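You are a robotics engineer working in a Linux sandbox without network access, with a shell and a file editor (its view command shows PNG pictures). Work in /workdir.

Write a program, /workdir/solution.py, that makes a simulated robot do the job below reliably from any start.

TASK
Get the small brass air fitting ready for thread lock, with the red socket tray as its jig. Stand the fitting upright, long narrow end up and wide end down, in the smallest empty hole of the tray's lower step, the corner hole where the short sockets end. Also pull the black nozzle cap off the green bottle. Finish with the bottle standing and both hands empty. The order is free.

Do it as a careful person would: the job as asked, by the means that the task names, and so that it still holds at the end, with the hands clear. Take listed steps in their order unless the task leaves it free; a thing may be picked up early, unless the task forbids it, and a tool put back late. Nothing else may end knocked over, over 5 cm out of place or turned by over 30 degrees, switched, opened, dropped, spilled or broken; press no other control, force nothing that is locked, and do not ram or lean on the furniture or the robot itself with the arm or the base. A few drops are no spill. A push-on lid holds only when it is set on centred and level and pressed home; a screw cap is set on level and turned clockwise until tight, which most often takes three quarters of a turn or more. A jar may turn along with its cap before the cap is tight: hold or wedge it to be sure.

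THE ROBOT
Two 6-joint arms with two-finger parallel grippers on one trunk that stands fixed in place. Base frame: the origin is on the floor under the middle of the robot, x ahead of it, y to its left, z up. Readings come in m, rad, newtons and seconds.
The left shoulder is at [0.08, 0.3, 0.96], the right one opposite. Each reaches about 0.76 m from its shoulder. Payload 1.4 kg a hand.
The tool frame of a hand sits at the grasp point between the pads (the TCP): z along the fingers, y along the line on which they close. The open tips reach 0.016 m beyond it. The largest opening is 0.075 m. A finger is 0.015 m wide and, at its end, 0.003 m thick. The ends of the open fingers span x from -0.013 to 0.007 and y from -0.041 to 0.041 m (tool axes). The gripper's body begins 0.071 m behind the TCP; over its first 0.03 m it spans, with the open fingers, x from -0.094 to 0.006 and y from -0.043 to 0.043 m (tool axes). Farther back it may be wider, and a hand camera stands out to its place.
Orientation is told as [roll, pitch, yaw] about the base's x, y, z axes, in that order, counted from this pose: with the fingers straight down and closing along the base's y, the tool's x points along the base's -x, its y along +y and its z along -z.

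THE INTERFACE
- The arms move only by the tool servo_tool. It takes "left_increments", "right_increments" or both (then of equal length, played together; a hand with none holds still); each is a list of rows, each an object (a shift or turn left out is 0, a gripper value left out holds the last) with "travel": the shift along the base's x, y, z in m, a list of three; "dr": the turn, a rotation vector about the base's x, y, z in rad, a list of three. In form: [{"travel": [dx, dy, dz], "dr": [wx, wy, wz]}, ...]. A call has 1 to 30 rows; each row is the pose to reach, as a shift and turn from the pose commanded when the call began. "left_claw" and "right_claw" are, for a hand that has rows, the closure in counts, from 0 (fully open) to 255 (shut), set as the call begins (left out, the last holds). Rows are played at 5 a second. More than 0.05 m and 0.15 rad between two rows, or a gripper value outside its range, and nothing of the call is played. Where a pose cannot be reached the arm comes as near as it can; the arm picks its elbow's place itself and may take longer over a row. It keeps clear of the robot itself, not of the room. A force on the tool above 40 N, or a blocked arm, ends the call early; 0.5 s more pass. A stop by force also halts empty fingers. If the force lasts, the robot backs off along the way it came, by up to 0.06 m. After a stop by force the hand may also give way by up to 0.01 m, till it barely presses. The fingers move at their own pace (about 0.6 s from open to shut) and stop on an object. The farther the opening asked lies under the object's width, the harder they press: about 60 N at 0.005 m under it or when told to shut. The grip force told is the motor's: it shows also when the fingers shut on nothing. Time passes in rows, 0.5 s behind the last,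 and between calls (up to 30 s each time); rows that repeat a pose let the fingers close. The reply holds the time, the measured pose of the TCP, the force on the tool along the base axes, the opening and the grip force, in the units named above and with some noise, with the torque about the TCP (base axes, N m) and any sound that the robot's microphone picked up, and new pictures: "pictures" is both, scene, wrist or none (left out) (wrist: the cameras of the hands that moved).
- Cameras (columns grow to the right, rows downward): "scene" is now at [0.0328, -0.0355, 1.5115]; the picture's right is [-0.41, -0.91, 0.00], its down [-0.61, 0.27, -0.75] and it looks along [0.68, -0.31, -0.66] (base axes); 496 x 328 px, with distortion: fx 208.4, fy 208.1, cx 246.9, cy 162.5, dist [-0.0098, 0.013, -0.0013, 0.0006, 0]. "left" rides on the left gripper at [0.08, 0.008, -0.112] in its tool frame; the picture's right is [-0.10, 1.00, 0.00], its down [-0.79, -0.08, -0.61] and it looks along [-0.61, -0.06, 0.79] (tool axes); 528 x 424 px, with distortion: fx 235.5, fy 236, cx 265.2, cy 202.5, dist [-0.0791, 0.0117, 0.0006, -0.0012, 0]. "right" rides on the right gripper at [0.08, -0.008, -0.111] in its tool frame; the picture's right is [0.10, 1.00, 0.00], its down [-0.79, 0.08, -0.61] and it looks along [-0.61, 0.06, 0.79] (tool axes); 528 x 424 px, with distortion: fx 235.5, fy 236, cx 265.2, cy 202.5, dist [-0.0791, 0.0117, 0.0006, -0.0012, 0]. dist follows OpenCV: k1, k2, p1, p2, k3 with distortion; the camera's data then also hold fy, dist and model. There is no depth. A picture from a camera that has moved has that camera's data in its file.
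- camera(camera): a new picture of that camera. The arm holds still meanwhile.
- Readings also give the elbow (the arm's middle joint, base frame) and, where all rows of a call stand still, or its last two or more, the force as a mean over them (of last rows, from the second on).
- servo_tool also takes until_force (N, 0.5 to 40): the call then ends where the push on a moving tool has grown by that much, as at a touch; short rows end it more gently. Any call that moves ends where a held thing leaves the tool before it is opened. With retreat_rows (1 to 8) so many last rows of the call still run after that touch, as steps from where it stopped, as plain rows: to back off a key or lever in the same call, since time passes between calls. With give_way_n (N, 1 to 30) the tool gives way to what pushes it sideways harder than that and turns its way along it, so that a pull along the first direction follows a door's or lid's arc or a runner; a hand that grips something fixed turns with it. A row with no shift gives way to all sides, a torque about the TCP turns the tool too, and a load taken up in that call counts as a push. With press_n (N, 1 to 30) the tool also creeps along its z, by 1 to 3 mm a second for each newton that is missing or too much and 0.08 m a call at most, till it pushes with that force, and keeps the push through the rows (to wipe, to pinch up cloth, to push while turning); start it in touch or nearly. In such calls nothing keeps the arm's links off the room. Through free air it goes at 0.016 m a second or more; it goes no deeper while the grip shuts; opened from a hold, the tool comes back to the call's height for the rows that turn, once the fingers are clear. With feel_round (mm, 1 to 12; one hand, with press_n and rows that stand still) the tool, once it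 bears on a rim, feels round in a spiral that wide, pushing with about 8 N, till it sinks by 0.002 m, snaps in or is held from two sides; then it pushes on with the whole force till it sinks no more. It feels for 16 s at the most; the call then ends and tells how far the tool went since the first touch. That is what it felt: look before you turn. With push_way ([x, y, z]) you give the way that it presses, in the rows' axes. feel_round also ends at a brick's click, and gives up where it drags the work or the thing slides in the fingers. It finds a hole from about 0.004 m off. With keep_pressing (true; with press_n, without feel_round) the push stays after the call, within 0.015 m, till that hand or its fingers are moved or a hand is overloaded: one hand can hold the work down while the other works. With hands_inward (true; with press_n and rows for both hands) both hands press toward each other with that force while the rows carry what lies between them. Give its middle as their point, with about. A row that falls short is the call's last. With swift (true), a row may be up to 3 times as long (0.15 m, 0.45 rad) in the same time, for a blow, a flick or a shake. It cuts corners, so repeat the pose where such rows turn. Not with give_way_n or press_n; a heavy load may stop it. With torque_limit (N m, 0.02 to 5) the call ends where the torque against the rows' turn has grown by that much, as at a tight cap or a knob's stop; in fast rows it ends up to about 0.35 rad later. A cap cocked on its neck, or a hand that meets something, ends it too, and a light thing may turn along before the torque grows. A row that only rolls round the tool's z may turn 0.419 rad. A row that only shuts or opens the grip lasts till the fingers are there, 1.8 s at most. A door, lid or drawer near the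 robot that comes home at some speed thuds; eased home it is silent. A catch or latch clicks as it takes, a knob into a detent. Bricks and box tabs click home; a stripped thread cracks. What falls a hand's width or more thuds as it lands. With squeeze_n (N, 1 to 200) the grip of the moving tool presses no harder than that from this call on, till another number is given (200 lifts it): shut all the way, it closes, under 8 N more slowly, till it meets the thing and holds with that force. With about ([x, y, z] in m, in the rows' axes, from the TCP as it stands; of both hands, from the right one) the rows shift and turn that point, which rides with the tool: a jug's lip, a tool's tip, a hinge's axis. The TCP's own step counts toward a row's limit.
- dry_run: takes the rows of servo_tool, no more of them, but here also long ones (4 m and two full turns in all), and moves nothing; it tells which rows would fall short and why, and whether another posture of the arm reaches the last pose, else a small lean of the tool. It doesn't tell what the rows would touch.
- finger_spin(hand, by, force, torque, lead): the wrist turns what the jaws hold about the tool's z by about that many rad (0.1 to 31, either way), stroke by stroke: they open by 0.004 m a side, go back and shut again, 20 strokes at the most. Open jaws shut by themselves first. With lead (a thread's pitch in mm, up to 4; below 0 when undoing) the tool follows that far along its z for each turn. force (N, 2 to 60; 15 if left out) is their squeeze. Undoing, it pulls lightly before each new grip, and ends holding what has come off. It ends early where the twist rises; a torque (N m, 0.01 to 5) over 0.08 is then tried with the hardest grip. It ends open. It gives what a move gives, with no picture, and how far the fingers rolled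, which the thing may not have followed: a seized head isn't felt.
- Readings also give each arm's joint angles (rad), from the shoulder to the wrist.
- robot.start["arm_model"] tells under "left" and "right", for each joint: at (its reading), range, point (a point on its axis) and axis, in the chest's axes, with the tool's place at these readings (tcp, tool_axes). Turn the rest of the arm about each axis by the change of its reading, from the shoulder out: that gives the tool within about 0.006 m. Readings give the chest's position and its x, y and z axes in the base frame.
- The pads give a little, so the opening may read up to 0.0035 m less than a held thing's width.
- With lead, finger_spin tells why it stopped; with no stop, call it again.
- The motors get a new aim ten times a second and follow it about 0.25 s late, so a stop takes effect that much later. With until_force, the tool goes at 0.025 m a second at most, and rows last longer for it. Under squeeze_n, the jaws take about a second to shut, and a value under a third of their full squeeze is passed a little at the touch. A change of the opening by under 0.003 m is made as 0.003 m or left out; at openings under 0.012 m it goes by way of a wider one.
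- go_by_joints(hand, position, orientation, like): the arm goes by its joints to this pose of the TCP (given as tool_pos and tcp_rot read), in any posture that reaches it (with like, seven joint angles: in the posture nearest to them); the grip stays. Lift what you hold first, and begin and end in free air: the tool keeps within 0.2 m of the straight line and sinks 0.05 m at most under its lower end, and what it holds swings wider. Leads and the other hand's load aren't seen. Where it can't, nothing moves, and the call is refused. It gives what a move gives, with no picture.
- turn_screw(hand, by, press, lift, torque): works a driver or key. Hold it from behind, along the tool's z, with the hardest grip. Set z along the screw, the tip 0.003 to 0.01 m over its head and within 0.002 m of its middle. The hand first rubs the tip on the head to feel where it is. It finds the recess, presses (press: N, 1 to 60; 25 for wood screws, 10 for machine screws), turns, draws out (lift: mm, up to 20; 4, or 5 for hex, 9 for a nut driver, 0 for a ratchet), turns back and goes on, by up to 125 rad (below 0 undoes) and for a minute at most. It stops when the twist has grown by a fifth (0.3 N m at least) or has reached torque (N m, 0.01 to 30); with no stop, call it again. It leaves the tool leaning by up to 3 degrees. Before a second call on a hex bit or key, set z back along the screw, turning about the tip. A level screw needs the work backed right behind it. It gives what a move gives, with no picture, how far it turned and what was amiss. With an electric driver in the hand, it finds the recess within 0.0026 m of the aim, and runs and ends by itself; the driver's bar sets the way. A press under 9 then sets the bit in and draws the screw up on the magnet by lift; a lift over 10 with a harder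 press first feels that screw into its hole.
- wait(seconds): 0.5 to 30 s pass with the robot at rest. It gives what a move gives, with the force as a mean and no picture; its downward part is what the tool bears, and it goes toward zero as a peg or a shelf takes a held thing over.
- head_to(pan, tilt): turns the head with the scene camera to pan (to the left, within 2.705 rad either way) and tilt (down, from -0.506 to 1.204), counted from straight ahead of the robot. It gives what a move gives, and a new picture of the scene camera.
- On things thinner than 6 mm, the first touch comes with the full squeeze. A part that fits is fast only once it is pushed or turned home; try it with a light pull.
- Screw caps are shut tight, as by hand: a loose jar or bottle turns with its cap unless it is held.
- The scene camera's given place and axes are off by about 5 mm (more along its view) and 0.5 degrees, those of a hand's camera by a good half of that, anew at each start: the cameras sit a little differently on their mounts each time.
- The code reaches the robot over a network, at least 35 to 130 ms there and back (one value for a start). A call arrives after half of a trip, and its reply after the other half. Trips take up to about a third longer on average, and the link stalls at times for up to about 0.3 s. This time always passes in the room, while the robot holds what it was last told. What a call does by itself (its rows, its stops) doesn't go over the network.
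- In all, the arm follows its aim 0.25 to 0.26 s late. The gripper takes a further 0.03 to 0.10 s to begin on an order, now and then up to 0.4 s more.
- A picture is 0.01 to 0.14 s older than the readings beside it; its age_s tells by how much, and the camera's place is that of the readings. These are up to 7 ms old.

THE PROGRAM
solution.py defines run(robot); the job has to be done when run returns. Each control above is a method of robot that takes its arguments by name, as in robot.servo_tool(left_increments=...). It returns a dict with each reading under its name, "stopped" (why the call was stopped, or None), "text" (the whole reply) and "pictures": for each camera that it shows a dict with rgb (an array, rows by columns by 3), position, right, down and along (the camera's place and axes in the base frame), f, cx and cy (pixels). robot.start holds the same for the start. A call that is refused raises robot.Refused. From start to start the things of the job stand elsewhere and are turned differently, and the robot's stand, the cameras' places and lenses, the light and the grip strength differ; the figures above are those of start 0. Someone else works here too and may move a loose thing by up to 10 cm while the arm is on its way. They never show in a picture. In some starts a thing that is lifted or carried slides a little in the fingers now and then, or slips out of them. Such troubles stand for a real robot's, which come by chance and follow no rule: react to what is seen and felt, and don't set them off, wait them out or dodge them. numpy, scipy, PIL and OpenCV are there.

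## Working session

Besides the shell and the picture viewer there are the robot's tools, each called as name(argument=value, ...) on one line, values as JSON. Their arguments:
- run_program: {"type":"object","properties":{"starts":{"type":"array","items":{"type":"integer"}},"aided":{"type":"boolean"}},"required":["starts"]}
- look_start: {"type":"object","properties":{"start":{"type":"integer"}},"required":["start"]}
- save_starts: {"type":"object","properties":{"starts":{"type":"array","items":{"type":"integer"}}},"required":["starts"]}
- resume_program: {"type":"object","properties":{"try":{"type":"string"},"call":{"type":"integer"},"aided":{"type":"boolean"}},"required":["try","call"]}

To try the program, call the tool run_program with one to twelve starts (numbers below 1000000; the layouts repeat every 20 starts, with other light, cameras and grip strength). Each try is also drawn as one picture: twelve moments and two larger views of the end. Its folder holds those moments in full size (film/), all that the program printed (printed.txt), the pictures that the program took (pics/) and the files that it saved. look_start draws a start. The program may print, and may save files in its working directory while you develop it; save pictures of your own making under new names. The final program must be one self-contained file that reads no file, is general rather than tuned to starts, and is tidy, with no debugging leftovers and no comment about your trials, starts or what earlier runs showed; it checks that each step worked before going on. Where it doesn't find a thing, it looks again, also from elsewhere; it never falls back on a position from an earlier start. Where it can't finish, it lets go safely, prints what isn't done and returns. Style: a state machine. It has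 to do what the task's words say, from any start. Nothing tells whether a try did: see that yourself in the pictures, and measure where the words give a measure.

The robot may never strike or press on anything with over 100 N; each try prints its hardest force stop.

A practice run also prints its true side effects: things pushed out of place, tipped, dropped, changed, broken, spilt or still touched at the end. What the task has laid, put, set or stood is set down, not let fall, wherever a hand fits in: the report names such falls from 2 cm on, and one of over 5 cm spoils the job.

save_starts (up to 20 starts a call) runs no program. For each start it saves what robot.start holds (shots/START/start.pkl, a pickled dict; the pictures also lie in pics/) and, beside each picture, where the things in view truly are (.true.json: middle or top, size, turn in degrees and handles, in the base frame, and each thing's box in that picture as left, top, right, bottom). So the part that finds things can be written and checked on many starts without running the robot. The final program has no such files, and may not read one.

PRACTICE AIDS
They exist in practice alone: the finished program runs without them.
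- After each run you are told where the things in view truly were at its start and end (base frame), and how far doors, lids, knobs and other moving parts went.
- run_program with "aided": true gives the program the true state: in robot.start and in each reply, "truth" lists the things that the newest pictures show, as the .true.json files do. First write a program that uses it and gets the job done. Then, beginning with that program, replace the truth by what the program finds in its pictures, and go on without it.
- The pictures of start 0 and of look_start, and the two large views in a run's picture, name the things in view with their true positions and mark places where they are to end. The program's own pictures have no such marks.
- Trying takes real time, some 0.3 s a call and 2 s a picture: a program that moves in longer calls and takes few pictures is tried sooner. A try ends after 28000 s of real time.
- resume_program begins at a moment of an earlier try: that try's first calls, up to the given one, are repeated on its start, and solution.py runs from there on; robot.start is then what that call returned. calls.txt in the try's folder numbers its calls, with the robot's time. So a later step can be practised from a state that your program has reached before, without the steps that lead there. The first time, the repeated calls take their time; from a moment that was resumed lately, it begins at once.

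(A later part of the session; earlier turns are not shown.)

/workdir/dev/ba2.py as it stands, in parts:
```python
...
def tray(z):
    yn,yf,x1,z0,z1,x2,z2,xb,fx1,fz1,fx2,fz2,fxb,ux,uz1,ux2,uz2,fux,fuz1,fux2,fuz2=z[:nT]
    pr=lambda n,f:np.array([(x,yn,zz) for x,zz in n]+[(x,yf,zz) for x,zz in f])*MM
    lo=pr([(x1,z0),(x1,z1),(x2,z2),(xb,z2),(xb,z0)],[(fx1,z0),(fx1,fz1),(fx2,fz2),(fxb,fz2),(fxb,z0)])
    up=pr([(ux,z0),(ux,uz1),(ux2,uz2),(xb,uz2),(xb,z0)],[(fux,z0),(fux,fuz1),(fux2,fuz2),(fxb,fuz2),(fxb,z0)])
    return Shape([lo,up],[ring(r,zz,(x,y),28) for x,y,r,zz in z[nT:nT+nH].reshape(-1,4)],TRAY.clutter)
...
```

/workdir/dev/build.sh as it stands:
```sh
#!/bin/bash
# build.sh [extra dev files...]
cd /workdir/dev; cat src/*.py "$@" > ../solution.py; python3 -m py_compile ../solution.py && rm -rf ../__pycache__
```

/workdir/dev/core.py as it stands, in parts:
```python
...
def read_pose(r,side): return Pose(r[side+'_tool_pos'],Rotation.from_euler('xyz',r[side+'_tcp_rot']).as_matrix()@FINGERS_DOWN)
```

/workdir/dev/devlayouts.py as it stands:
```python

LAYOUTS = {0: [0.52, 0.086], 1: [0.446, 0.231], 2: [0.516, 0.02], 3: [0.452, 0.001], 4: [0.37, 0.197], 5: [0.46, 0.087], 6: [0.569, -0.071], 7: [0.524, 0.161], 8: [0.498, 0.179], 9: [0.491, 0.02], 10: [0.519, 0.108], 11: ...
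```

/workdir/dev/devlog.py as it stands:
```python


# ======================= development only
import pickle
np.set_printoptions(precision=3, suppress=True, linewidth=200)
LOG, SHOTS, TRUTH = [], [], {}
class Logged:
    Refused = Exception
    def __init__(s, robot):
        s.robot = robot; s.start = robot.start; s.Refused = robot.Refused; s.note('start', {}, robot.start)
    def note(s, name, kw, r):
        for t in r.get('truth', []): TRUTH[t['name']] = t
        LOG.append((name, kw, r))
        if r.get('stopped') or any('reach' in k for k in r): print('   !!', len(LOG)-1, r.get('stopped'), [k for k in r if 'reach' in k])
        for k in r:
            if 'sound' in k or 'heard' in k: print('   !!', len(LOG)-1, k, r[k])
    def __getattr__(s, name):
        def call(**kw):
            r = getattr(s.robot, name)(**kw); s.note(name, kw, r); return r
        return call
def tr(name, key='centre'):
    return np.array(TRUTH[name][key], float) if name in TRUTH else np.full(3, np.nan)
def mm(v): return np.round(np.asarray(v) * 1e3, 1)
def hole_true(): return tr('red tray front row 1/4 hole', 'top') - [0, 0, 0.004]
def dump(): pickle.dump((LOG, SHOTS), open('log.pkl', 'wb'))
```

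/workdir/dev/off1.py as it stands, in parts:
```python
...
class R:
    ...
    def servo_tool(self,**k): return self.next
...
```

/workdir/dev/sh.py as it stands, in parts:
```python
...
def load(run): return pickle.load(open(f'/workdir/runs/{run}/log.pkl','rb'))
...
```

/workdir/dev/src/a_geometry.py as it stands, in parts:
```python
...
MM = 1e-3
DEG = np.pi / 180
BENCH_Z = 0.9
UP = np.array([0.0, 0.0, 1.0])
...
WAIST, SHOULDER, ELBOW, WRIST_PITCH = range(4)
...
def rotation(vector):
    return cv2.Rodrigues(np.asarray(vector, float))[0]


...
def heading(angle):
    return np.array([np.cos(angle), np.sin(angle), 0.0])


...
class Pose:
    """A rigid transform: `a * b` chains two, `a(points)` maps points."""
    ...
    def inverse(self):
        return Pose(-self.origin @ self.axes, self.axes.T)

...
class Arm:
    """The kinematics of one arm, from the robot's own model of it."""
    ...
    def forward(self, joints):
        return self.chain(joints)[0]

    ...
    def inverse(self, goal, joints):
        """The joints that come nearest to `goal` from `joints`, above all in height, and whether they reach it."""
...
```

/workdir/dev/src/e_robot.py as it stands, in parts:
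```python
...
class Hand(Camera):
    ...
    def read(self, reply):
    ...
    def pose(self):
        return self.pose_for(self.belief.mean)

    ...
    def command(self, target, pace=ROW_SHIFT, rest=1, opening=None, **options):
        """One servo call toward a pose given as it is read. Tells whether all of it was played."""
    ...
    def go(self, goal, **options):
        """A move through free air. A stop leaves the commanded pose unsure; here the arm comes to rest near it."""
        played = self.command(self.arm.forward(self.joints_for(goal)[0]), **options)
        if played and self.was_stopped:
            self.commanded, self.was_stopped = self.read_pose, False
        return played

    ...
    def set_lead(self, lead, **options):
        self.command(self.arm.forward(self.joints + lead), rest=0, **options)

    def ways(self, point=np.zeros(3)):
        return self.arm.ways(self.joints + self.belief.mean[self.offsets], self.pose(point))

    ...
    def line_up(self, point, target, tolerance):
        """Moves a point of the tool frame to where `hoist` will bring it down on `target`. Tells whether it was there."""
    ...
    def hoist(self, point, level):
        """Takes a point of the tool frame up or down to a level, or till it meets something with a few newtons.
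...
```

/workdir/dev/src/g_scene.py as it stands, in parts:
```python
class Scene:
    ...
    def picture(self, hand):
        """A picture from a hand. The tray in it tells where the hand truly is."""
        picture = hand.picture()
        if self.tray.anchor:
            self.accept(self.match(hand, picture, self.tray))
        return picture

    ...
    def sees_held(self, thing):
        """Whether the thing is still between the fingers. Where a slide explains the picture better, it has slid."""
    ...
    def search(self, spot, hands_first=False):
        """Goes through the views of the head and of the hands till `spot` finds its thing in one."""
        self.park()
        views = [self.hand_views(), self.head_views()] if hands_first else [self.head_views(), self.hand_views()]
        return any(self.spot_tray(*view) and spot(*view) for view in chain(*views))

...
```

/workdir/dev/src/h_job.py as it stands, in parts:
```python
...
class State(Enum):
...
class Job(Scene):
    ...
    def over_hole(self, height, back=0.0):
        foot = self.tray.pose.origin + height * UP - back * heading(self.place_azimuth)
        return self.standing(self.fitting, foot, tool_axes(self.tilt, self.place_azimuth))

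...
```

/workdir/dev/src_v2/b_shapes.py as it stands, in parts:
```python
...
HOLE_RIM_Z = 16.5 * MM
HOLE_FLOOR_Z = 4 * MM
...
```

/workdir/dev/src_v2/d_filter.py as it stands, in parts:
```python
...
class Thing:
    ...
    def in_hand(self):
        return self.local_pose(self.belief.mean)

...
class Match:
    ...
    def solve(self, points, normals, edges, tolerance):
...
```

```bash
cd /workdir/dev; cat > drift.py <<'EOF'
from sh import *
import re,os
for pre in sys.argv[1:]:
  for d in sorted(glob.glob(f'../runs/{pre}_*')):
    run=os.path.basename(d); LOG,SH=load(run); T=open(d+'/trace.txt').read()
    m=re.search(r'(\d+) r fitting \w+ .*?est \[(.*?)\] tilt.*?(?:err \[(.*?)\])?.*\n\s+(\d+)-(\d+) hoist to 4.0 from (\S+) got (\S+)',T)
    a,b,z0,z1=int(m[4]),int(m[5]),float(m[6]),float(m[7]); line=m[0].split('\n')[0]; e=re.search(r'err \[(.*?)\]',line)
    arm=Arm(LOG[0][2],'right'); arm.low[2]=.05; cmd=read_pose(LOG[0][2],'right')
    for i in range(1,a):
        n,kw,r=LOG[i]
        if 'right_increments' in kw: row=kw['right_increments'][-1]; cmd=Pose(cmd.origin+row['travel'],rotation(row.get('dr',[0,0,0]))@cmd.axes)
    q=np.array(LOG[a-1][2]['right_joint angles'])[Arm.JOINTS]; lead=arm.inverse(cmd,q)[0]-q
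    P=np.array([LOG[i][2]['right_tool_pos'] for i in range(a-1,b+1)])*1e3; P-=P[0]; k=np.argmax(P[:,2]<-(z0-17.5))
    q1=np.array(LOG[a-1+k][2]['right_joint angles'])[Arm.JOINTS]
    print(run.ljust(14),'est',np.array(m[2].split(),float)[:2],'err',np.array(e[1].split(),float)[:2] if e else '','drift',P[k].round(1),'lead',np.int32((lead*1e3).round()),'dq',np.int32(((q1-q)*1e3).round()),'end',P[-1].round(1)[:2],'FAIL' if z1>9 else '')
EOF
python3 drift.py 013 014 015
```

```text
013_start1074  est [0.3 0.1] err [1.3 0.1] drift [  0.2  -0.8 -13.7] lead [ -4  -1  12 -12   2  -1] dq [-1 21  5 -4  2 -2] end [ 1.  -0.8] 
013_start112   est [ 1.1 -0.1] err [1.1 0.9] drift [ -0.6  -0.3 -11.2] lead [ 1  2  3 -7  1 -3] dq [ 0 11 14 -8  2  0] end [1.2 0.2] 
013_start1195  est [0.3 0.5] err [ 0.3 -0.5] drift [  0.6  -0.7 -13.6] lead [ -4   5   1 -10  -2   1] dq [-2 26  1 -7 -2  0] end [ 0.2 -1.2] 
013_start1216  est [ 0.5 -0.2] err [ 1.5 -0.2] drift [ -0.5  -0.9 -17.5] lead [-5 11 -7  2 -6  4] dq [ -2  35 -11  12  -3   0] end [0.8 0.1] 
013_start233   est [0.7 0.3] err [0.7 0.3] drift [ -1.4  -0.6 -11.8] lead [ -2   8 -10   7   2   1] dq [-2 10 15 -7 -2  0] end [-0.9  0.3] 
013_start344   est [ 1.2 -0.4] err [1.2 0.6] drift [  0.4  -0.4 -15.6] lead [-1  8 -3  1  0 -4] dq [ -1  31 -11   9  -2   0] end [0.2 0.2] 
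013_start467   est [ 0.9 -0.7] err [0.9 0.3] drift [ -1.1  -1.  -11. ] lead [ 1  0  0 -2  1  0] dq [ 0 15  2  7 -1  0] end [-0.6  0.6] 
013_start586   est [0.3 1. ] err [1.3 0. ] drift [ -0.5   0.  -12.9] lead [-1  6 -2 -3  0  6] dq [ 0 26 -7  7  3  4] end [-0.1  0.1] 
013_start602   est [0.7 0.5] err [1.7 0.5] drift [ -0.2  -0.5 -17.5] lead [-4  5 -1 -5 -4 -2] dq [-1 29  6 -6 -2  0] end [-0.1 -0.1] 
013_start725   est [ 0.2 -0.9] err [1.2 0.1] drift [ 0.5  0.1 -9.5] lead [  0   6 -11  -1   2   0] dq [ 0 19 -5  0  0  0] end [0.8 0.6] 
013_start849   est [ 0.1 -0.7] err [1.1 0.3] drift [ 0.3  0.3 -8.6] lead [-1  4 -5 -3  0  2] dq [ 0 17  0 -4  0  0] end [ 1.  -0.1] 
013_start951   est [ 0.9 -0.3] err [0.9 0.7] drift [ -0.8  -0.8 -15.3] lead [-1  9 -4 -4  0 -1] dq [ 0 17 14 -9  0  1] end [0.1 0.8] 
014_start14    est [1.1 0.8] err  drift [  0.3  -0.3 -17.3] lead [-2  5  8 -6  3  1] dq [ 0 28  5 -5  0  0] end [ 1.3 -0.2] 
014_start15    est [1. 0.] err  drift [ -0.5  -0.6 -16.6] lead [-1  6 -8  4 -1  0] dq [ 0 35 -9  9  0  0] end [-0.8 -0.5] 
014_start16    est [1.3 0.4] err  drift [ -0.2  -0.5 -18.3] lead [-3  5  8 -7  6 -1] dq [  0  25  17 -14   4  -3] end [-0.3 -0.3] 
014_start17    est [1.6 0. ] err  drift [ -1.5   0.6 -13.1] lead [ 3  2  7 -6 -1  4] dq [ 1 15 16 -5 -2  1] end [-0.6  0.5] 
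014_start18    est [ 1.4 -0.4] err  drift [ -1.   -0.6 -12.7] lead [ 0  3  1 -5 -3 -1] dq [ 0 19  5 -2  0  0] end [-0.6 -0.2] 
014_start19    est [ 1.4 -0. ] err  drift [ -0.5  -0.5 -13.8] lead [ -2  11 -15   8  -3  -1] dq [  0  29 -12  14  -2   0] end [-0.1 -0.7] 
014_start2012  est [ 1.1 -0.6] err  drift [ -0.5  -1.2 -13.1] lead [ 0  6 -6  5  1  0] dq [ 0 19 -2  5  2  1] end [0.2 0.5] 
014_start2133  est [1.9 0.1] err  drift [ -0.1  -1.2 -17.6] lead [ -6   4   9 -12  -4   2] dq [-3 25  7 -5 -4  0] end [ 1.2 -0.8] 
014_start2244  est [ 1.7 -0. ] err  drift [ -0.3   0.7 -19.6] lead [ 0  6  6 -8  2 -2] dq [ 1 28 10 -8  0  0] end [-0.2  0. ] 
014_start2367  est [ 1.8 -0.5] err  drift [  0.1  -0.7 -12.2] lead [ 1  5  0 -3  0 -4] dq [-1 21 -4  3 -3 -1] end [-0.1  0.3] 
014_start2471  est [ 1.7 -0.3] err  drift [  1.4  -0.5 -15.4] lead [  1   3   1 -11   3  -1] dq [  0  22   9 -14   0  -2] end [0.2 0.6] 
014_start2586  est [1.7 0.2] err  drift [ -0.4  -0.3 -10. ] lead [-2 -1  3 -6  1 -3] dq [  0   7  23 -16   0  -2] end [0.3 0.4] 
015_start0     est [1.6 0.6] err [1.6 0.6] drift [ -0.3  -1.7 -16.9] lead [-6  2  2 -2 -5  2] dq [-3 32 -3  5 -5  2] end [-0.7 -1.4] 
015_start1     est [ 2.2 -0.2] err [0.2 0.8] drift [ -0.7  -0.6 -10.9] lead [-2  0 -5  4  2 -2] dq [-1 21 -7 10  0  0] end [-0.8 -0.3] 
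015_start10    est [ 1.8 -0.3] err [1.8 0.7] drift [  1.   -0.1 -15.7] lead [ 1  5 -1 -9  2  2] dq [ 0 29  3 -7  0  0] end [0.4 0.7] 
015_start11    est [ 1.6 -0.5] err [0.6 0.5] drift [ -1.8   1.1 -13.8] lead [ 6  3  0 -5  2 -4] dq [ 4 22 -3  7  0 -4] end [-1.2  2.1] 
015_start14    est [1.4 0.8] err [1.4 0.8] drift [ -1.8  -0.4 -17.6] lead [ -1   1  13 -11   1  -1] dq [ 0 21 16 -5 -2  0] end [-1.4 -0.2] 
015_start2     est [1.8 0.3] err [0.8 0.3] drift [ -0.8  -1.3 -16.2] lead [-4  7 -5  3  0 -2] dq [-2 28  3  1  0  0] end [-0.5 -0.9] 
015_start3     est [ 1.6 -0.4] err [0.6 0.6] drift [  0.3   0.2 -10. ] lead [ 2  4 -8  3 -2 -2] dq [ 2 19  0 -2  1  0] end [-0.3  0.2] 
015_start4     est [1.9 0.4] err [0.9 0.4] drift [ -1.   -1.2 -12.6] lead [-2  7 -1  1  1 -4] dq [ 0 11 18 -6  0  0] end [-0.4  0.1] 
015_start5     est [ 1.7 -0.2] err [ 0.7 -0.2] drift [  0.    1.1 -17.3] lead [  3   0   7 -10  -1   0] dq [ 2 30  2 -4  0  2] end [-0.6  1.5] 
015_start7     est [1.2 0.1] err [1.2 0.1] drift [  0.3  -1.9 -13.9] lead [-5  3  5 -8  0 -4] dq [-1 19 11 -7  0 -4] end [ 2.1 -0.6] FAIL
015_start8     est [1.2 0.1] err [1.2 1.1] drift [ -0.4  -0.2 -10.1] lead [ -3   7 -12   9   1  -1] dq [  0  25 -14  12  -2  -2] end [-0.3  0.3] 
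015_start9     est [ 1.9 -0.2] err [0.9 0.8] drift [  0.9  -0.8 -15.2] lead [-6  8 -3 -3 -1 -1] dq [ 0 32 -4 -4  0 -2] end [ 3.  -0.5] FAIL
```

```bash
cd /workdir/dev; cat > devins.py <<'EOF'

def layout():
    b = tr('thread lock bottle')[:2]
    return min(LAYOUTS, key=lambda k: np.linalg.norm(b - LAYOUTS[k]))
def show(s, tag):
    s.picture(s.right); t = TRUTH['brass air fitting']
    print(f'  >> {len(LOG)-1} {tag} true {mm(tr("brass air fitting") - s.hole0)} tilt {t["tilt"]} hole {mm(hole_true() - s.hole0)} est {mm(s.fitting.pose.origin - s.tray.pose.origin)} F {s.right.reply["right_wrist_force"]} w {mm(s.right.opening)}')
def own_wiggle(s):
    hand, point = s.right, s.fitting.in_hand.origin
    shifts = hand.ways(point)[0][:2][:, [WAIST, WRIST_PITCH]]
    centre, z0, aim = hand.joints + hand.lead, hand.pose(point)[2], s.aim[:2]
    bias = np.zeros(2)
    for k in range(24):
        bias += 0.25 * (aim - hand.pose(point)[:2])
        change = np.zeros(6); change[[WAIST, WRIST_PITCH]] = np.linalg.solve(shifts, bias + (3 + k / 4) * MM * heading(k * 50 * DEG)[:2])
        hand.command(hand.arm.forward(centre + change), rest=0)
        print('     ', k, mm(hand.pose(point) - s.tray.pose.origin), end='')
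        if k % 4 == 3: print()
        if hand.pose(point)[2] < z0 - 2.5 * MM: break
    print()
    hand.set_lead(hand.lead * np.eye(6)[SHOULDER])
class TestJob(DevJob):
    def insert_fitting(s):
        hand, fitting = s.right, s.fitting; s.hole0 = hole_true(); method = METHODS[layout()]
        for k in range(5):
            off = (2.7 + 0.2 * k) * MM * heading((k * 144 + layout() * 40) * DEG)
            hand.go(s.over_hole(27 * MM), pace=8 * MM)
            for _ in range(4):
                s.sees_held(fitting)
                s.aim = s.tray.pose(HOLE_RIM_Z * UP) + 1 * MM * heading(s.place_azimuth) + off
                if hand.line_up(fitting.in_hand.origin, s.aim, 0.5 * MM): break
            show(s, f'{method} off {mm(off)} above')
            if method == 'own': hand.MOST_SHOULDER_LEAD = 0.026
            hand.hoist(fitting.in_hand.origin, BENCH_Z + HOLE_FLOOR_Z)
            hand.MOST_SHOULDER_LEAD = 0.036
            show(s, 'down')
            if fitting.pose.origin[2] > BENCH_Z + 9.5 * MM:
                if method == 'own':
                    own_wiggle(s); hand.hoist(fitting.in_hand.origin, BENCH_Z + HOLE_FLOOR_Z)
                else:
                    r = hand.robot.servo_tool(right_increments=[{'travel': [0, 0, 0]}] * 3, press_n=3, feel_round=5, push_way=[0, 0, -1])
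                    hand.read(r); print('  >>', r['stopped'], [l for l in r['text'].splitlines() if not l.startswith(('left', 'right', 'chest', 'head', 'truth'))][:4])
                    hand.commanded, hand.was_stopped = hand.read_pose, True
                show(s, 'after')
            hand.hoist(fitting.in_hand.origin, BENCH_Z + 27 * MM)
        return State.DONE
    def park(s, *a):
        if not s.fitting.holder: super().park(*a)
DevJob = TestJob
METHODS = {9: 'own', 7: 'own', 3: 'feel', 4: 'feel'}
EOF
./build.sh devlog.py devjob.py devlayouts.py devins.py
```

```text
(no output)
```

run_program(starts=[9,7,3,4], aided=true)

```text
start 9: the program ran to its end; ended at 246 s after 250 calls; force stops 0; side effects: air fitting is still touched; picture: runs/016_start9/film.png
truly, at the start (base frame, m): brass air fitting middle [0.531, -0.257, 0.913], turned 174.0 degrees; red tray front row 1/4 hole top [0.587, -0.176, 0.904], turned -105.0 degrees; thread lock bottle middle [0.491, 0.02, 0.975], turned 10.0 degrees; nozzle cap middle [0.491, 0.02, 1.039], turned 10.0 degrees; tester hex middle [0.453, -0.788, 0.95], turned to 0.0 degrees (shut 0.0, open 60.0); red peak pointer middle [0.498, -0.767, 0.946], turned to 0.0 degrees (shut 0.0, open 62.0); grease brush middle [0.441, 0.672, 0.903], turned -82.0 degrees
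truly, at the end (base frame, m): brass air fitting middle [0.586, -0.176, 0.943], turned 165.0 degrees; red tray front row 1/4 hole top [0.588, -0.176, 0.904], turned -105.0 degrees; thread lock bottle middle [0.491, 0.02, 0.975], turned 10.0 degrees; short socket middle [0.594, -0.157, 0.917], turned -111.0 degrees; short socket middle [0.6, -0.136, 0.917], turned -131.0 degrees; short socket middle [0.605, -0.116, 0.917], turned -107.0 degrees; short socket middle [0.611, -0.095, 0.917], turned -139.0 degrees; short socket middle [0.618, -0.074, 0.918], turned -35.0 degrees; large drive adapter middle [0.693, -0.224, 0.922], turned -62.0 degrees; short socket middle [0.701, -0.205, 0.917], turned -152.0 degrees; short socket middle [0.706, -0.185, 0.917], turned 16.0 degrees; small drive adapter middle [0.687, -0.245, 0.917], turned -64.0 degrees; short socket middle [0.712, -0.163, 0.917], turned 66.0 degrees; short socket middle [0.625, -0.05, 0.918], turned -109.0 degrees; short socket middle [0.717, -0.143, 0.917], turned -142.0 degrees; short socket middle [0.723, -0.122, 0.917], turned 36.0 degrees
truly, parts that move: tester hex turns from 0 (shut) to 60 (open) degrees: 0 at the start, 0 to 0 on the way, 0 at the end; red peak pointer turns from 0 (shut) to 62 (open) degrees: 0 at the start, 0 to 0 on the way, 0 at the end; cordless ratchet trigger slides from 0 (shut) to 4 (open) mm: -0 at the start, -0 to -0 on the way, -0 at the end; hand ratchet drive square turns from 0 (shut) to 360 (open) degrees: -0 at the start, -0 to -0 on the way, -0 at the end
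FINDf REACf GRIPf CARRf | Not done: the fitting does not stand in the hole; the cap is not off the bottle; the bottle was not seen standing.

start 7: the program ran to its end; ended at 328 s after 340 calls; force stops 0; side effects: air fitting is still touched; picture: runs/016_start7/film.png
truly, at the start (base frame, m): brass air fitting middle [0.537, -0.047, 0.913], turned -104.0 degrees; red tray front row 1/4 hole top [0.587, 0.024, 0.904], turned -105.0 degrees; thread lock bottle middle [0.524, 0.161, 0.975], turned -89.0 degrees; nozzle cap middle [0.524, 0.161, 1.039], turned -89.0 degrees; short socket middle [0.641, 0.204, 0.918], turned -103.0 degrees; short socket middle [0.633, 0.176, 0.918], turned -105.0 degrees; short socket middle [0.625, 0.15, 0.918], turned -109.0 degrees; short socket middle [0.618, 0.126, 0.918], turned -35.0 degrees; short socket middle [0.61, 0.105, 0.917], turned -139.0 degrees; short socket middle [0.604, 0.084, 0.917], turned -107.0 degrees; socket tray middle [0.654, 0.182, 0.919], turned -105.0 degrees; short socket middle [0.599, 0.064, 0.917], turned -131.0 degrees; deep socket middle [0.678, 0.185, 0.935], turned -113.0 degrees; deep socket middle [0.669, 0.158, 0.935], turned -85.0 degrees; deep socket middle [0.686, 0.212, 0.935], turned -83.0 degrees; short socket middle [0.593, 0.044, 0.917], turned -111.0 degrees
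truly, at the end (base frame, m): brass air fitting middle [0.585, 0.028, 0.939], turned -108.0 degrees; red tray front row 1/4 hole top [0.588, 0.024, 0.904], turned -105.0 degrees; thread lock bottle middle [0.524, 0.161, 0.975], turned -89.0 degrees; short socket middle [0.594, 0.044, 0.917], turned -109.0 degrees; short socket middle [0.599, 0.064, 0.917], turned -131.0 degrees; short socket middle [0.604, 0.084, 0.917], turned -107.0 degrees; short socket middle [0.61, 0.105, 0.917], turned -139.0 degrees; short socket middle [0.618, 0.126, 0.918], turned -35.0 degrees; large drive adapter middle [0.693, -0.024, 0.922], turned -62.0 degrees; short socket middle [0.701, -0.005, 0.917], turned -152.0 degrees; small drive adapter middle [0.687, -0.045, 0.917], turned -64.0 degrees; short socket middle [0.625, 0.15, 0.918], turned -109.0 degrees; short socket middle [0.723, 0.078, 0.917], turned 36.0 degrees; deep socket middle [0.669, 0.158, 0.935], turned -85.0 degrees; nozzle cap middle [0.524, 0.161, 1.039], turned -89.0 degrees; short socket middle [0.633, 0.176, 0.918], turned -105.0 degrees
truly, parts that move: tester hex turns from 0 (shut) to 60 (open) degrees: 0 at the start, 0 to 0 on the way, 0 at the end; red peak pointer turns from 0 (shut) to 62 (open) degrees: 0 at the start, 0 to 0 on the way, 0 at the end
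FINDf REACf GRIPf CARRf | Not done: the fitting does not stand in the hole; the cap is not off the bottle; the bottle was not seen standing.

start 3: the program ran to its end; ended at 281 s after 227 calls; force stops 0; side effects: air fitting is still touched; picture: runs/016_start3/film.png
truly, at the start (base frame, m): brass air fitting middle [0.531, -0.161, 0.913], turned 10.0 degrees; red tray front row 1/4 hole top [0.587, -0.126, 0.904], turned -105.0 degrees; thread lock bottle middle [0.452, 0.001, 0.975], turned -93.0 degrees; nozzle cap middle [0.452, 0.001, 1.039], turned -93.0 degrees; tester hex middle [0.453, -0.738, 0.95], turned to 0.0 degrees (shut 0.0, open 60.0); red peak pointer middle [0.498, -0.717, 0.946], turned to 0.0 degrees (shut 0.0, open 62.0); short socket middle [0.641, 0.054, 0.918], turned -103.0 degrees; short socket middle [0.633, 0.026, 0.918], turned -105.0 degrees; deep socket middle [0.719, 0.17, 0.935], turned 45.0 degrees; deep socket middle [0.714, 0.15, 0.935], turned 15.0 degrees; deep socket middle [0.708, 0.129, 0.935], turned 95.0 degrees
truly, at the end (base frame, m): brass air fitting middle [0.572, -0.135, 0.941], turned -15.0 degrees; red tray front row 1/4 hole top [0.61, -0.129, 0.904], turned -102.0 degrees; thread lock bottle middle [0.452, 0.001, 0.975], turned -93.0 degrees; short socket middle [0.615, -0.109, 0.917], turned -107.0 degrees; short socket middle [0.619, -0.089, 0.917], turned -128.0 degrees; short socket middle [0.623, -0.069, 0.917], turned -103.0 degrees; short socket middle [0.628, -0.047, 0.917], turned -136.0 degrees; short socket middle [0.634, -0.025, 0.918], turned -32.0 degrees; large drive adapter middle [0.693, -0.174, 0.922], turned -62.0 degrees; small drive adapter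 middle [0.687, -0.195, 0.917], turned -64.0 degrees; short socket middle [0.701, -0.155, 0.917], turned -152.0 degrees; short socket middle [0.706, -0.135, 0.917], turned 16.0 degrees; short socket middle [0.712, -0.113, 0.917], turned 66.0 degrees; short socket middle [0.639, -0.001, 0.918], turned -106.0 degrees; short socket middle [0.717, -0.093, 0.917], turned -142.0 degrees; short socket middle [0.723, -0.072, 0.917], turned 36.0 degrees
truly, parts that move: tester hex turns from 0 (shut) to 60 (open) degrees: 0 at the start, 0 to 0 on the way, 0 at the end; red peak pointer turns from 0 (shut) to 62 (open) degrees: 0 at the start, 0 to 0 on the way, 0 at the end
FINDf REACf GRIPf CARRf | Not done: the fitting does not stand in the hole; the cap is not off the bottle; the bottle was not seen standing.

start 4: the program ran to its end; ended at 352 s after 277 calls; force stops 0; side effects: air fitting is still touched; picture: runs/016_start4/film.png
truly, at the start (base frame, m): brass air fitting middle [0.531, -0.05, 0.913], turned -43.0 degrees; red tray front row 1/4 hole top [0.587, 0.024, 0.904], turned -105.0 degrees; thread lock bottle middle [0.37, 0.197, 0.975], turned 8.0 degrees; nozzle cap middle [0.37, 0.197, 1.039], turned 8.0 degrees; short socket middle [0.641, 0.204, 0.918], turned -103.0 degrees; short socket middle [0.633, 0.176, 0.918], turned -105.0 degrees; short socket middle [0.625, 0.15, 0.918], turned -109.0 degrees; short socket middle [0.618, 0.126, 0.918], turned -35.0 degrees; short socket middle [0.61, 0.105, 0.917], turned -139.0 degrees; short socket middle [0.604, 0.084, 0.917], turned -107.0 degrees; socket tray middle [0.654, 0.182, 0.919], turned -105.0 degrees; short socket middle [0.599, 0.064, 0.917], turned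 -131.0 degrees; deep socket middle [0.678, 0.185, 0.935], turned -113.0 degrees; short socket middle [0.593, 0.044, 0.917], turned -111.0 degrees; deep socket middle [0.669, 0.158, 0.935], turned -85.0 degrees; deep socket middle [0.686, 0.212, 0.935], turned -83.0 degrees
truly, at the end (base frame, m): brass air fitting middle [0.587, 0.018, 0.929], turned -66.0 degrees; red tray front row 1/4 hole top [0.604, 0.019, 0.904], turned -102.0 degrees; thread lock bottle middle [0.37, 0.197, 0.975], turned 8.0 degrees; short socket middle [0.609, 0.039, 0.917], turned -104.0 degrees; short socket middle [0.613, 0.059, 0.917], turned -128.0 degrees; short socket middle [0.617, 0.079, 0.917], turned -105.0 degrees; short socket middle [0.622, 0.101, 0.917], turned -136.0 degrees; short socket middle [0.628, 0.123, 0.918], turned -33.0 degrees; large drive adapter middle [0.693, -0.024, 0.922], turned -62.0 degrees; short socket middle [0.701, -0.005, 0.917], turned -152.0 degrees; small drive adapter middle [0.687, -0.045, 0.917], turned -64.0 degrees; short socket middle [0.634, 0.147, 0.918], turned -107.0 degrees; deep socket middle [0.741, -0.02, 0.935], turned 110.0 degrees; deep socket middle [0.733, -0.05, 0.935], turned 36.0 degrees; short socket middle [0.641, 0.173, 0.918], turned -103.0 degrees; deep socket middle [0.749, 0.009, 0.935], turned 73.0 degrees
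truly, parts that move: tester hex turns from 0 (shut) to 60 (open) degrees: 0 at the start, 0 to 0 on the way, 0 at the end; red peak pointer turns from 0 (shut) to 62 (open) degrees: 0 at the start, 0 to 0 on the way, 0 at the end
FINDf REACf GRIPf CARRf | Not done: the fitting does not stand in the hole; the cap is not off the bottle; the bottle was not seen standing.
```

```bash
cd /workdir/runs; for s in 9 7 3 4; do echo == $s; grep -E ">>|^      |!!|Error" 016_start$s/trace.txt | cut -c1-210 | sed 's/  */ /g'; done
```

```text
== 9
 >> 33 own off [ 2.7 -0. 0. ] above true [ 3. -1. 45.] tilt 2 hole [0. 0. 0.] est [ 4.5 0.6 30.8] F [-5.8, -0.8, -1.6] w 8.6
 >> 40 down true [ 6. -1. 29.] tilt 1 hole [0. 0. 0.] est [ 7.6 -0.2 14.8] F [-3.0, -0.1, 3.9] w 8.6
 0 [ 7.7 -0.3 14.9] 1 [ 7.5 0.3 14.8] 2 [ 7. 1.6 14.7] 3 [ 7. 0.9 14.7]
 4 [ 7.3 -0.2 14.8] 5 [ 7.5 -0.6 14.7] 6 [ 7.5 -0.7 14.7] 7 [ 7.5 -0.4 14.8]
 8 [ 7. 1.9 15. ] 9 [ 6.4 2.5 14.9] 10 [ 6.2 2.5 14.5] 11 [ 6.4 -0.2 14.8]
 12 [ 6.7 -0.8 14.5] 13 [ 7. -0.8 14.5] 14 [ 7.2 -0.7 14.5] 15 [ 6.4 2. 15. ]
 16 [ 6.2 2.7 14.6] 17 [ 4.8 2.3 14.5] 18 [ 3.8 -0.4 14.6] 19 [ 4. -1.6 14.2]
 20 [ 4.4 -2. 14.6] 21 [ 5. -1.6 14.8] 22 [ 4.8 1.2 14.7] 23 [ 4.3 1.5 14.8]
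 >> 69 after true [ 5. -2. 29.] tilt 1 hole [1. 0. 0.] est [ 5.7 -1.4 14.8] F [-2.1, -1.1, 6.9] w 8.6
 >> 91 own off [-2.3 1.7 0. ] above true [-2. 2. 43.] tilt 2 hole [1. 0. 0.] est [-0.6 2.4 28.5] F [-6.8, -2.1, -2.0] w 8.6
 >> 99 down true [ 0. 1. 17.] tilt 3 hole [1. 0. 0.] est [0.8 1.4 3.2] F [-0.9, -0.8, 2.4] w 8.6
 >> 116 own off [ 1. -2.9 0. ] above true [ 1. -1. 46.] tilt 3 hole [1. 0. 0.] est [ 2.5 -0.5 30.3] F [-0.7, 0.2, 0.9] w 8.6
 >> 124 down true [ 2. -2. 28.] tilt 4 hole [1. 0. 0.] est [ 2.1 -1.1 13.2] F [-4.8, -1.8, 2.9] w 8.6
 0 [ 2.8 -0.9 13.4] 1 [ 2.7 -0.4 13.7] 2 [ 2.6 -0.2 13.5] 3 [ 2.6 -0.5 13.4]
 4 [ 2.6 -1. 13.3] 5 [ 2.9 -1.6 13.4] 6 [ 3.1 -1.6 13.1] 7 [ 3.1 -1.2 13.2]
 8 [ 2.8 -0.9 13.2] 9 [ 2.7 0.2 13.5] 10 [ 2.6 -0.3 13.6] 11 [ 2.7 -0.9 13.3]
 12 [ 2.9 -1.6 13.3] 13 [ 3.2 -1.7 13.3] 14 [ 3.4 -1.2 13.5] 15 [ 3.3 -1. 13. ]
 16 [ 2.5 0.4 13.7] 17 [ 2.7 -1.2 12.8] 18 [ 2.8 -1.4 13.1] 19 [ 2.9 -2. 13.1]
 20 [ 3.3 -2.2 13.3] 21 [ 3.4 -2. 13.4] 22 [ 3.4 -1.4 13.5] 23 [ 2.9 -0.4 13.3]
 >> 151 after true [ 3. -2. 28.] tilt 3 hole [1. 0. 0.] est [ 3. -0.7 13.4] F [-4.1, -0.2, 2.6] w 8.6
 >> 169 own off [1. 3.1 0. ] above true [ 2. 3. 45.] tilt 4 hole [1. 0. 0.] est [ 2.7 3.5 29.9] F [-2.5, -1.0, 0.0] w 8.6
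 >> 177 down true [ 2. 3. 18.] tilt 6 hole [1. 0. 0.] est [2.8 3.2 2.5] F [-4.2, -2.1, -0.6] w 8.6
 >> 203 own off [-2.8 -2.1 0. ] above true [-2. -3. 46.] tilt 6 hole [1. 0. 0.] est [-0.6 -2.2 30.5] F [-0.4, 0.2, 0.8] w 8.6
 >> 210 down true [-1. -3. 28.] tilt 7 hole [1. 0. 0.] est [-0.2 -2.3 13.2] F [-7.5, -1.9, 0.8] w 8.6
 0 [ 0.5 -2.8 12.6] 1 [ 0.4 -1.6 13. ] 2 [ 0.4 -0.9 13.3] 3 [ 0.4 -1.1 13. ]
 4 [ 0.5 -2.3 12.9] 5 [ 0.9 -3.9 12.8] 6 [ 1.1 -3.9 12.8] 7 [ 0.9 -2.6 12.5]
 8 [ 0.8 -1.1 13. ] 9 [ 0.5 -0.7 12.8] 10 [ 0.4 -0.9 12.8] 11 [ 0.3 -1.6 12.7]
 12 [ 0.7 -3.5 12.8] 13 [ 1. -3.7 12.9] 14 [ 1.1 -2.8 13. ] 15 [ 0.7 -0.5 13. ]
 16 [ 0.4 0.4 13. ] 17 [-0.1 0.6 12.8] 18 [-0.3 0. 12.7] 19 [ 0.1 -2.7 12.2]
 20 [ 0.5 -2.9 12.4] 21 [ 1. -2.9 12.4] 22 [ 0.3 0.1 12.8] 23 [-0.1 0.9 12.7]
 >> 239 after true [ 1. 0. 18.] tilt 7 hole [1. 0. 0.] est [1.5 0. 2.5] F [-3.3, -1.6, 1.4] w 8.6
== 7
 >> 49 own off [ 0.5 -2.7 0. ] above true [ 1. -3. 44.] tilt 0 hole [0. 0. 0.] est [ 2.4 -2.3 30.1] F [-4.0, -2.9, -0.4] w 9.0
 >> 56 down true [ 1. -3. 29.] tilt 1 hole [0. 0. 0.] est [ 3.2 -2.1 15.2] F [-3.3, -2.4, 1.3] w 9.0
 0 [ 4.2 -2.5 15.4] 1 [ 3.4 -1.6 15.1] 2 [ 2.7 -0.3 15.2] 3 [ 2.9 -1.3 15.2]
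 4 [ 3.2 -2.3 15.1] 5 [ 3.5 -2.7 14.8] 6 [ 4. -2.7 15.1] 7 [ 3.9 -2.7 15.3]
 8 [ 3.5 -1.5 15. ] 9 [ 2.4 0.4 15.2] 10 [ 2.1 0.3 14.4] 11 [ 2.7 -1.9 14.6]
 12 [ 1.7 -3.8 14.1] 13 [ 2.6 -3.6 14.7] 14 [ 3.7 -3.2 14.5] 15 [ 2.9 -1.5 14.8]
 16 [ 2. 0.2 14.6] 17 [ 1.5 0.4 14.6] 18 [ 1.5 -0.2 14.4] 19 [ 2.7 -3.2 14.6]
 20 [ 3.1 -3.8 14.5] 21 [ 4. -3.7 14.9] 22 [ 3.4 -2.8 14.5] 23 [ 2.2 -0.1 14.7]
 >> 86 after true [ 2. -2. 29.] tilt 2 hole [1. 0. 0.] est [ 5.4 -1.5 14.4] F [-6.9, -4.0, 2.1] w 8.7
 >> 125 own off [1.3 2.6 0. ] above true [-1. 3. 41.] tilt 1 hole [1. 0. 0.] est [ 2.3 3.2 26.4] F [-5.1, -5.3, -2.7] w 8.7
 >> 135 down true [ 6. 7. 29.] tilt 1 hole [1. 0. 0.] est [ 9.1 7.5 14.1] F [-1.8, -0.1, 4.9] w 8.7
 0 [ 9.9 6.5 14. ] 1 [ 8.9 7.8 14. ] 2 [ 8.7 8.7 14.4] 3 [ 8.4 8.2 14.4]
 4 [ 8.7 6.9 13.8] 5 [ 7.8 4.7 13.6] 6 [ 7.8 4.5 14. ] 7 [ 7.6 5.1 14.1]
 8 [ 6.4 6.7 13.8] 9 [ 5.8 7.7 14.1] 10 [ 5.1 7.1 13.5] 11 [ 2.7 4.1 13.1]
 12 [ 3.8 2. 13.6] 13 [ 4.2 1.6 13.5] 14 [ 4.3 1.8 13.9] 15 [ 3.9 2.3 13.5]
 16 [ 2.6 5.2 13.8] 17 [ 2.3 4.9 13.9] 18 [ 2.2 3.8 13.8] 19 [ 1.2 -0. 13. ]
 20 [ 1.9 -0.5 13.3] 21 [ 2.2 -0.2 13.2] 22 [ 2.5 1.6 13.3] 23 [ 1.3 3.9 13.5]
 >> 162 after true [-1. 1. 17.] tilt 4 hole [1. 0. 0.] est [1.6 0.8 2.6] F [-4.4, -3.7, 0.7] w 8.7
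 >> 221 own off [-2.7 -1.5 0. ] above true [-4. -1. 48.] tilt 0 hole [1. 0. 0.] est [-1.5 -0.9 33.4] F [-3.1, -2.6, -2.1] w 8.7
 >> 231 down true [-1. 0. 18.] tilt 2 hole [1. 0. 0.] est [1.4 0.4 3.8] F [-5.0, -4.6, -1.7] w 8.7
 >> 266 own off [ 3.3 -0.5 0. ] above true [ 3. 0. 46.] tilt 1 hole [1. 0. 0.] est [ 5.2 0.2 31.4] F [-5.0, -3.2, -1.6] w 8.7
 >> 274 down true [ 1. -1. 18.] tilt 2 hole [1. 0. 0.] est [ 3.6 -1. 3. ] F [-4.3, -2.5, -0.7] w 8.7
 >> 291 own off [-2.5 2.4 0. ] above true [-4. 3. 47.] tilt 1 hole [1. 0. 0.] est [-1.4 3. 31.9] F [-1.7, -2.0, -0.3] w 8.7
 >> 300 down true [ 2. 6. 29.] tilt 0 hole [1. 0. 0.] est [ 4.5 6.6 14.3] F [0.7, 1.0, 3.7] w 8.7
 0 [ 4.7 6.3 14.2] 1 [ 4.1 7.1 14.2] 2 [ 3.9 7.2 14.3] 3 [ 3.7 7. 14.1]
 4 [ 3.9 6.5 14.2] 5 [ 4.1 3.3 14.2] 6 [ 3.2 2.4 14. ] 7 [ 2.9 3.3 14.3]
 8 [ 1.8 5.2 14. ] 9 [ 1.4 5.7 13.8] 10 [-0.3 4.1 13.8] 11 [-0.2 3.8 14. ]
 12 [-0.3 1.3 14. ] 13 [ 0.3 0.1 13.6] 14 [ 0.5 0.4 13.7] 15 [-0.2 2.5 13.6]
 16 [-1.1 3.6 14. ] 17 [-1.6 3.9 14.1] 18 [-3.4 2.6 13.6] 19 [-2.6 0.8 13.3]
 20 [-1.5 -0.7 13.9] 21 [-0.9 -0.4 13.7] 22 [ 0.1 2.5 13.8] 23 [-0.9 4.6 14.3]
 >> 329 after true [ 3. 7. 29.] tilt 0 hole [1. 0. 0.] est [ 6.5 7.5 14.5] F [-5.6, -4.9, 1.6] w 8.7
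== 3
 >> 47 feel off [-1.3 2.3 0. ] above true [-1. 1. 43.] tilt 0 hole [0. 0. 0.] est [ 0. 2.2 28.7] F [-0.6, -0.1, 0.5] w 8.9
 >> 54 down true [-1. 1. 17.] tilt 3 hole [0. 0. 0.] est [-0.3 1.5 3.3] F [-5.3, -2.6, -1.6] w 8.9
 >> 83 feel off [-0.3 -2.9 0. ] above true [ 0. -3. 41.] tilt 1 hole [0. 0. 0.] est [ 1.2 -2.5 26.6] F [0.9, 0.9, -0.7] w 8.9
 >> 92 down true [ 2. -3. 29.] tilt 2 hole [1. 0. 0.] est [ 2.4 -2.5 14.4] F [-0.7, 0.2, 6.9] w 8.9
 >> None ['t: 114.2', 'the right tool went since the first touch: [-0.0002, 0.0003, -0.0004]']
 >> 94 after true [ 2. -2. 29.] tilt 1 hole [1. 0. 0.] est [ 3.3 -1.4 14.2] F [3.8, 3.1, 6.4] w 8.6
 !! 116 stopped in row 1 (right hand): the arm was blocked; the commanded pose is now the measured one []
 >> 137 feel off [2.1 2.3 0. ] above true [ 3. 9. 48.] tilt 11 hole [3. 4. 0.] est [ 3.9 3.2 33.7] F [1.1, 1.3, -0.7] w 8.6
 >> 148 down true [ 5. 10. 30.] tilt 11 hole [3. 4. 0.] est [ 5.2 3.8 16.2] F [-4.9, -2.3, 4.3] w 8.6
 >> None ['t: 185.6', 'the right tool went since the first touch: [-0.0004, -0.0014, -0.0009]', 'stops so far: 1']
 >> 150 after true [ 6. 8. 30.] tilt 13 hole [3. 4. 0.] est [ 6.7 5.3 16.6] F [7.2, 2.1, 5.6] w 8.6
 >> 180 feel off [-3.2 -0.7 0. ] above true [-1. 1. 35.] tilt 1 hole [22. -3. 0.] est [-2.3 -0.4 21.7] F [2.6, 1.6, -0.7] w 8.6
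 >> 190 down true [-2. 2. 14.] tilt 3 hole [22. -3. 0.] est [-3.6 -0.7 -0.4] F [-4.3, -0.1, 3.5] w 8.6
 >> 203 feel off [ 3.2 -1.4 0. ] above true [ 6. 2. 37.] tilt 2 hole [22. -3. 0.] est [ 5. -0.9 23.9] F [-4.9, -2.1, -1.3] w 8.6
 >> 214 down true [13. 3. 29.] tilt 2 hole [22. -3. 0.] est [11.7 0.3 14. ] F [-2.8, -0.4, 7.9] w 8.6
 >> None ['t: 267.6', 'the right tool went since the first touch: [0.0, -0.0011, -0.0004]', 'stops so far: 1']
 >> 216 after true [14. 3. 29.] tilt 3 hole [23. -3. 0.] est [13. -0.9 14.6] F [6.1, 2.1, 6.5] w 8.6
== 4
 >> 53 feel off [-2.5 0.9 0. ] above true [-2. 0. 40.] tilt 3 hole [0. 0. 0.] est [-0.7 0.8 26.7] F [-2.3, -2.5, -0.4] w 8.6
 >> 60 down true [-1. 0. 17.] tilt 4 hole [0. 0. 0.] est [0. 0.9 3.9] F [-4.9, -4.3, -1.2] w 8.6
 >> 89 feel off [ 1.6 -2.4 0. ] above true [ 2. -2. 45.] tilt 4 hole [0. 0. 0.] est [ 3.4 -2.2 30.7] F [-6.0, -4.1, -2.2] w 8.6
 >> 99 down true [ 1. -4. 28.] tilt 6 hole [1. 0. 0.] est [ 3.2 -3.7 13.9] F [0.0, 0.6, 7.1] w 8.6
 >> None ['t: 122.2', 'the right tool went since the first touch: [-0.0012, 0.0008, -0.0011]']
 >> 101 after true [ 1. -2. 28.] tilt 6 hole [1. 0. 0.] est [ 3.3 -0.9 13.9] F [4.8, 5.4, 4.0] w 8.6
 >> 133 feel off [0.1 3.1 0. ] above true [-3. 5. 47.] tilt 4 hole [-3. 1. 0.] est [ 1.9 4.2 33. ] F [3.5, 2.6, 0.2] w 8.6
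 >> 150 down true [ 3. 8. 30.] tilt 6 hole [-3. 1. 0.] est [ 9. 7.2 15.1] F [-8.1, -5.5, 7.6] w 8.6
 >> None ['t: 192.2', 'the right tool went since the first touch: [-0.0104, -0.0009, -0.0004]']
 >> 152 after true [-7. 7. 30.] tilt 6 hole [-2. 1. 0.] est [-3. 10.6 16.2] F [-0.3, -2.0, 3.4] w 8.6
 >> 189 feel off [-2. -2.6 0. ] above true [-5. -3. 46.] tilt 1 hole [16. -5. 0.] est [-0.3 -1.6 32.9] F [-0.5, -0.2, -1.7] w 8.6
 >> 208 down true [10. 5. 29.] tilt 3 hole [16. -5. 0.] est [12.8 11. 9.9] F [-6.5, -5.3, 6.2] w 8.6
 >> None ['t: 268.8', 'the right tool went since the first touch: [-0.0045, -0.0046, -0.0002]']
 >> 210 after true [ 6. 0. 29.] tilt 3 hole [17. -5. 0.] est [8. 7.8 9.3] F [-6.0, -4.6, 6.2] w 8.6
 >> 246 feel off [3.4 1. 0. ] above true [ 3. -5. 47.] tilt 3 hole [17. -5. 0.] est [ 3.7 1.6 25.5] F [2.2, 2.0, -0.1] w 8.6
 >> 267 down true [14. 0. 29.] tilt 4 hole [17. -5. 0.] est [14.9 6.6 10. ] F [-6.4, -4.1, 4.8] w 8.6
 >> None ['t: 343.5', 'the right tool went since the first touch: [-0.0051, -0.004, -0.0005]']
 >> 269 after true [ 9. -4. 29.] tilt 6 hole [17. -5. 0.] est [ 6.1 6.9 12.1] F [-4.1, -4.1, 3.9] w 8.6
```

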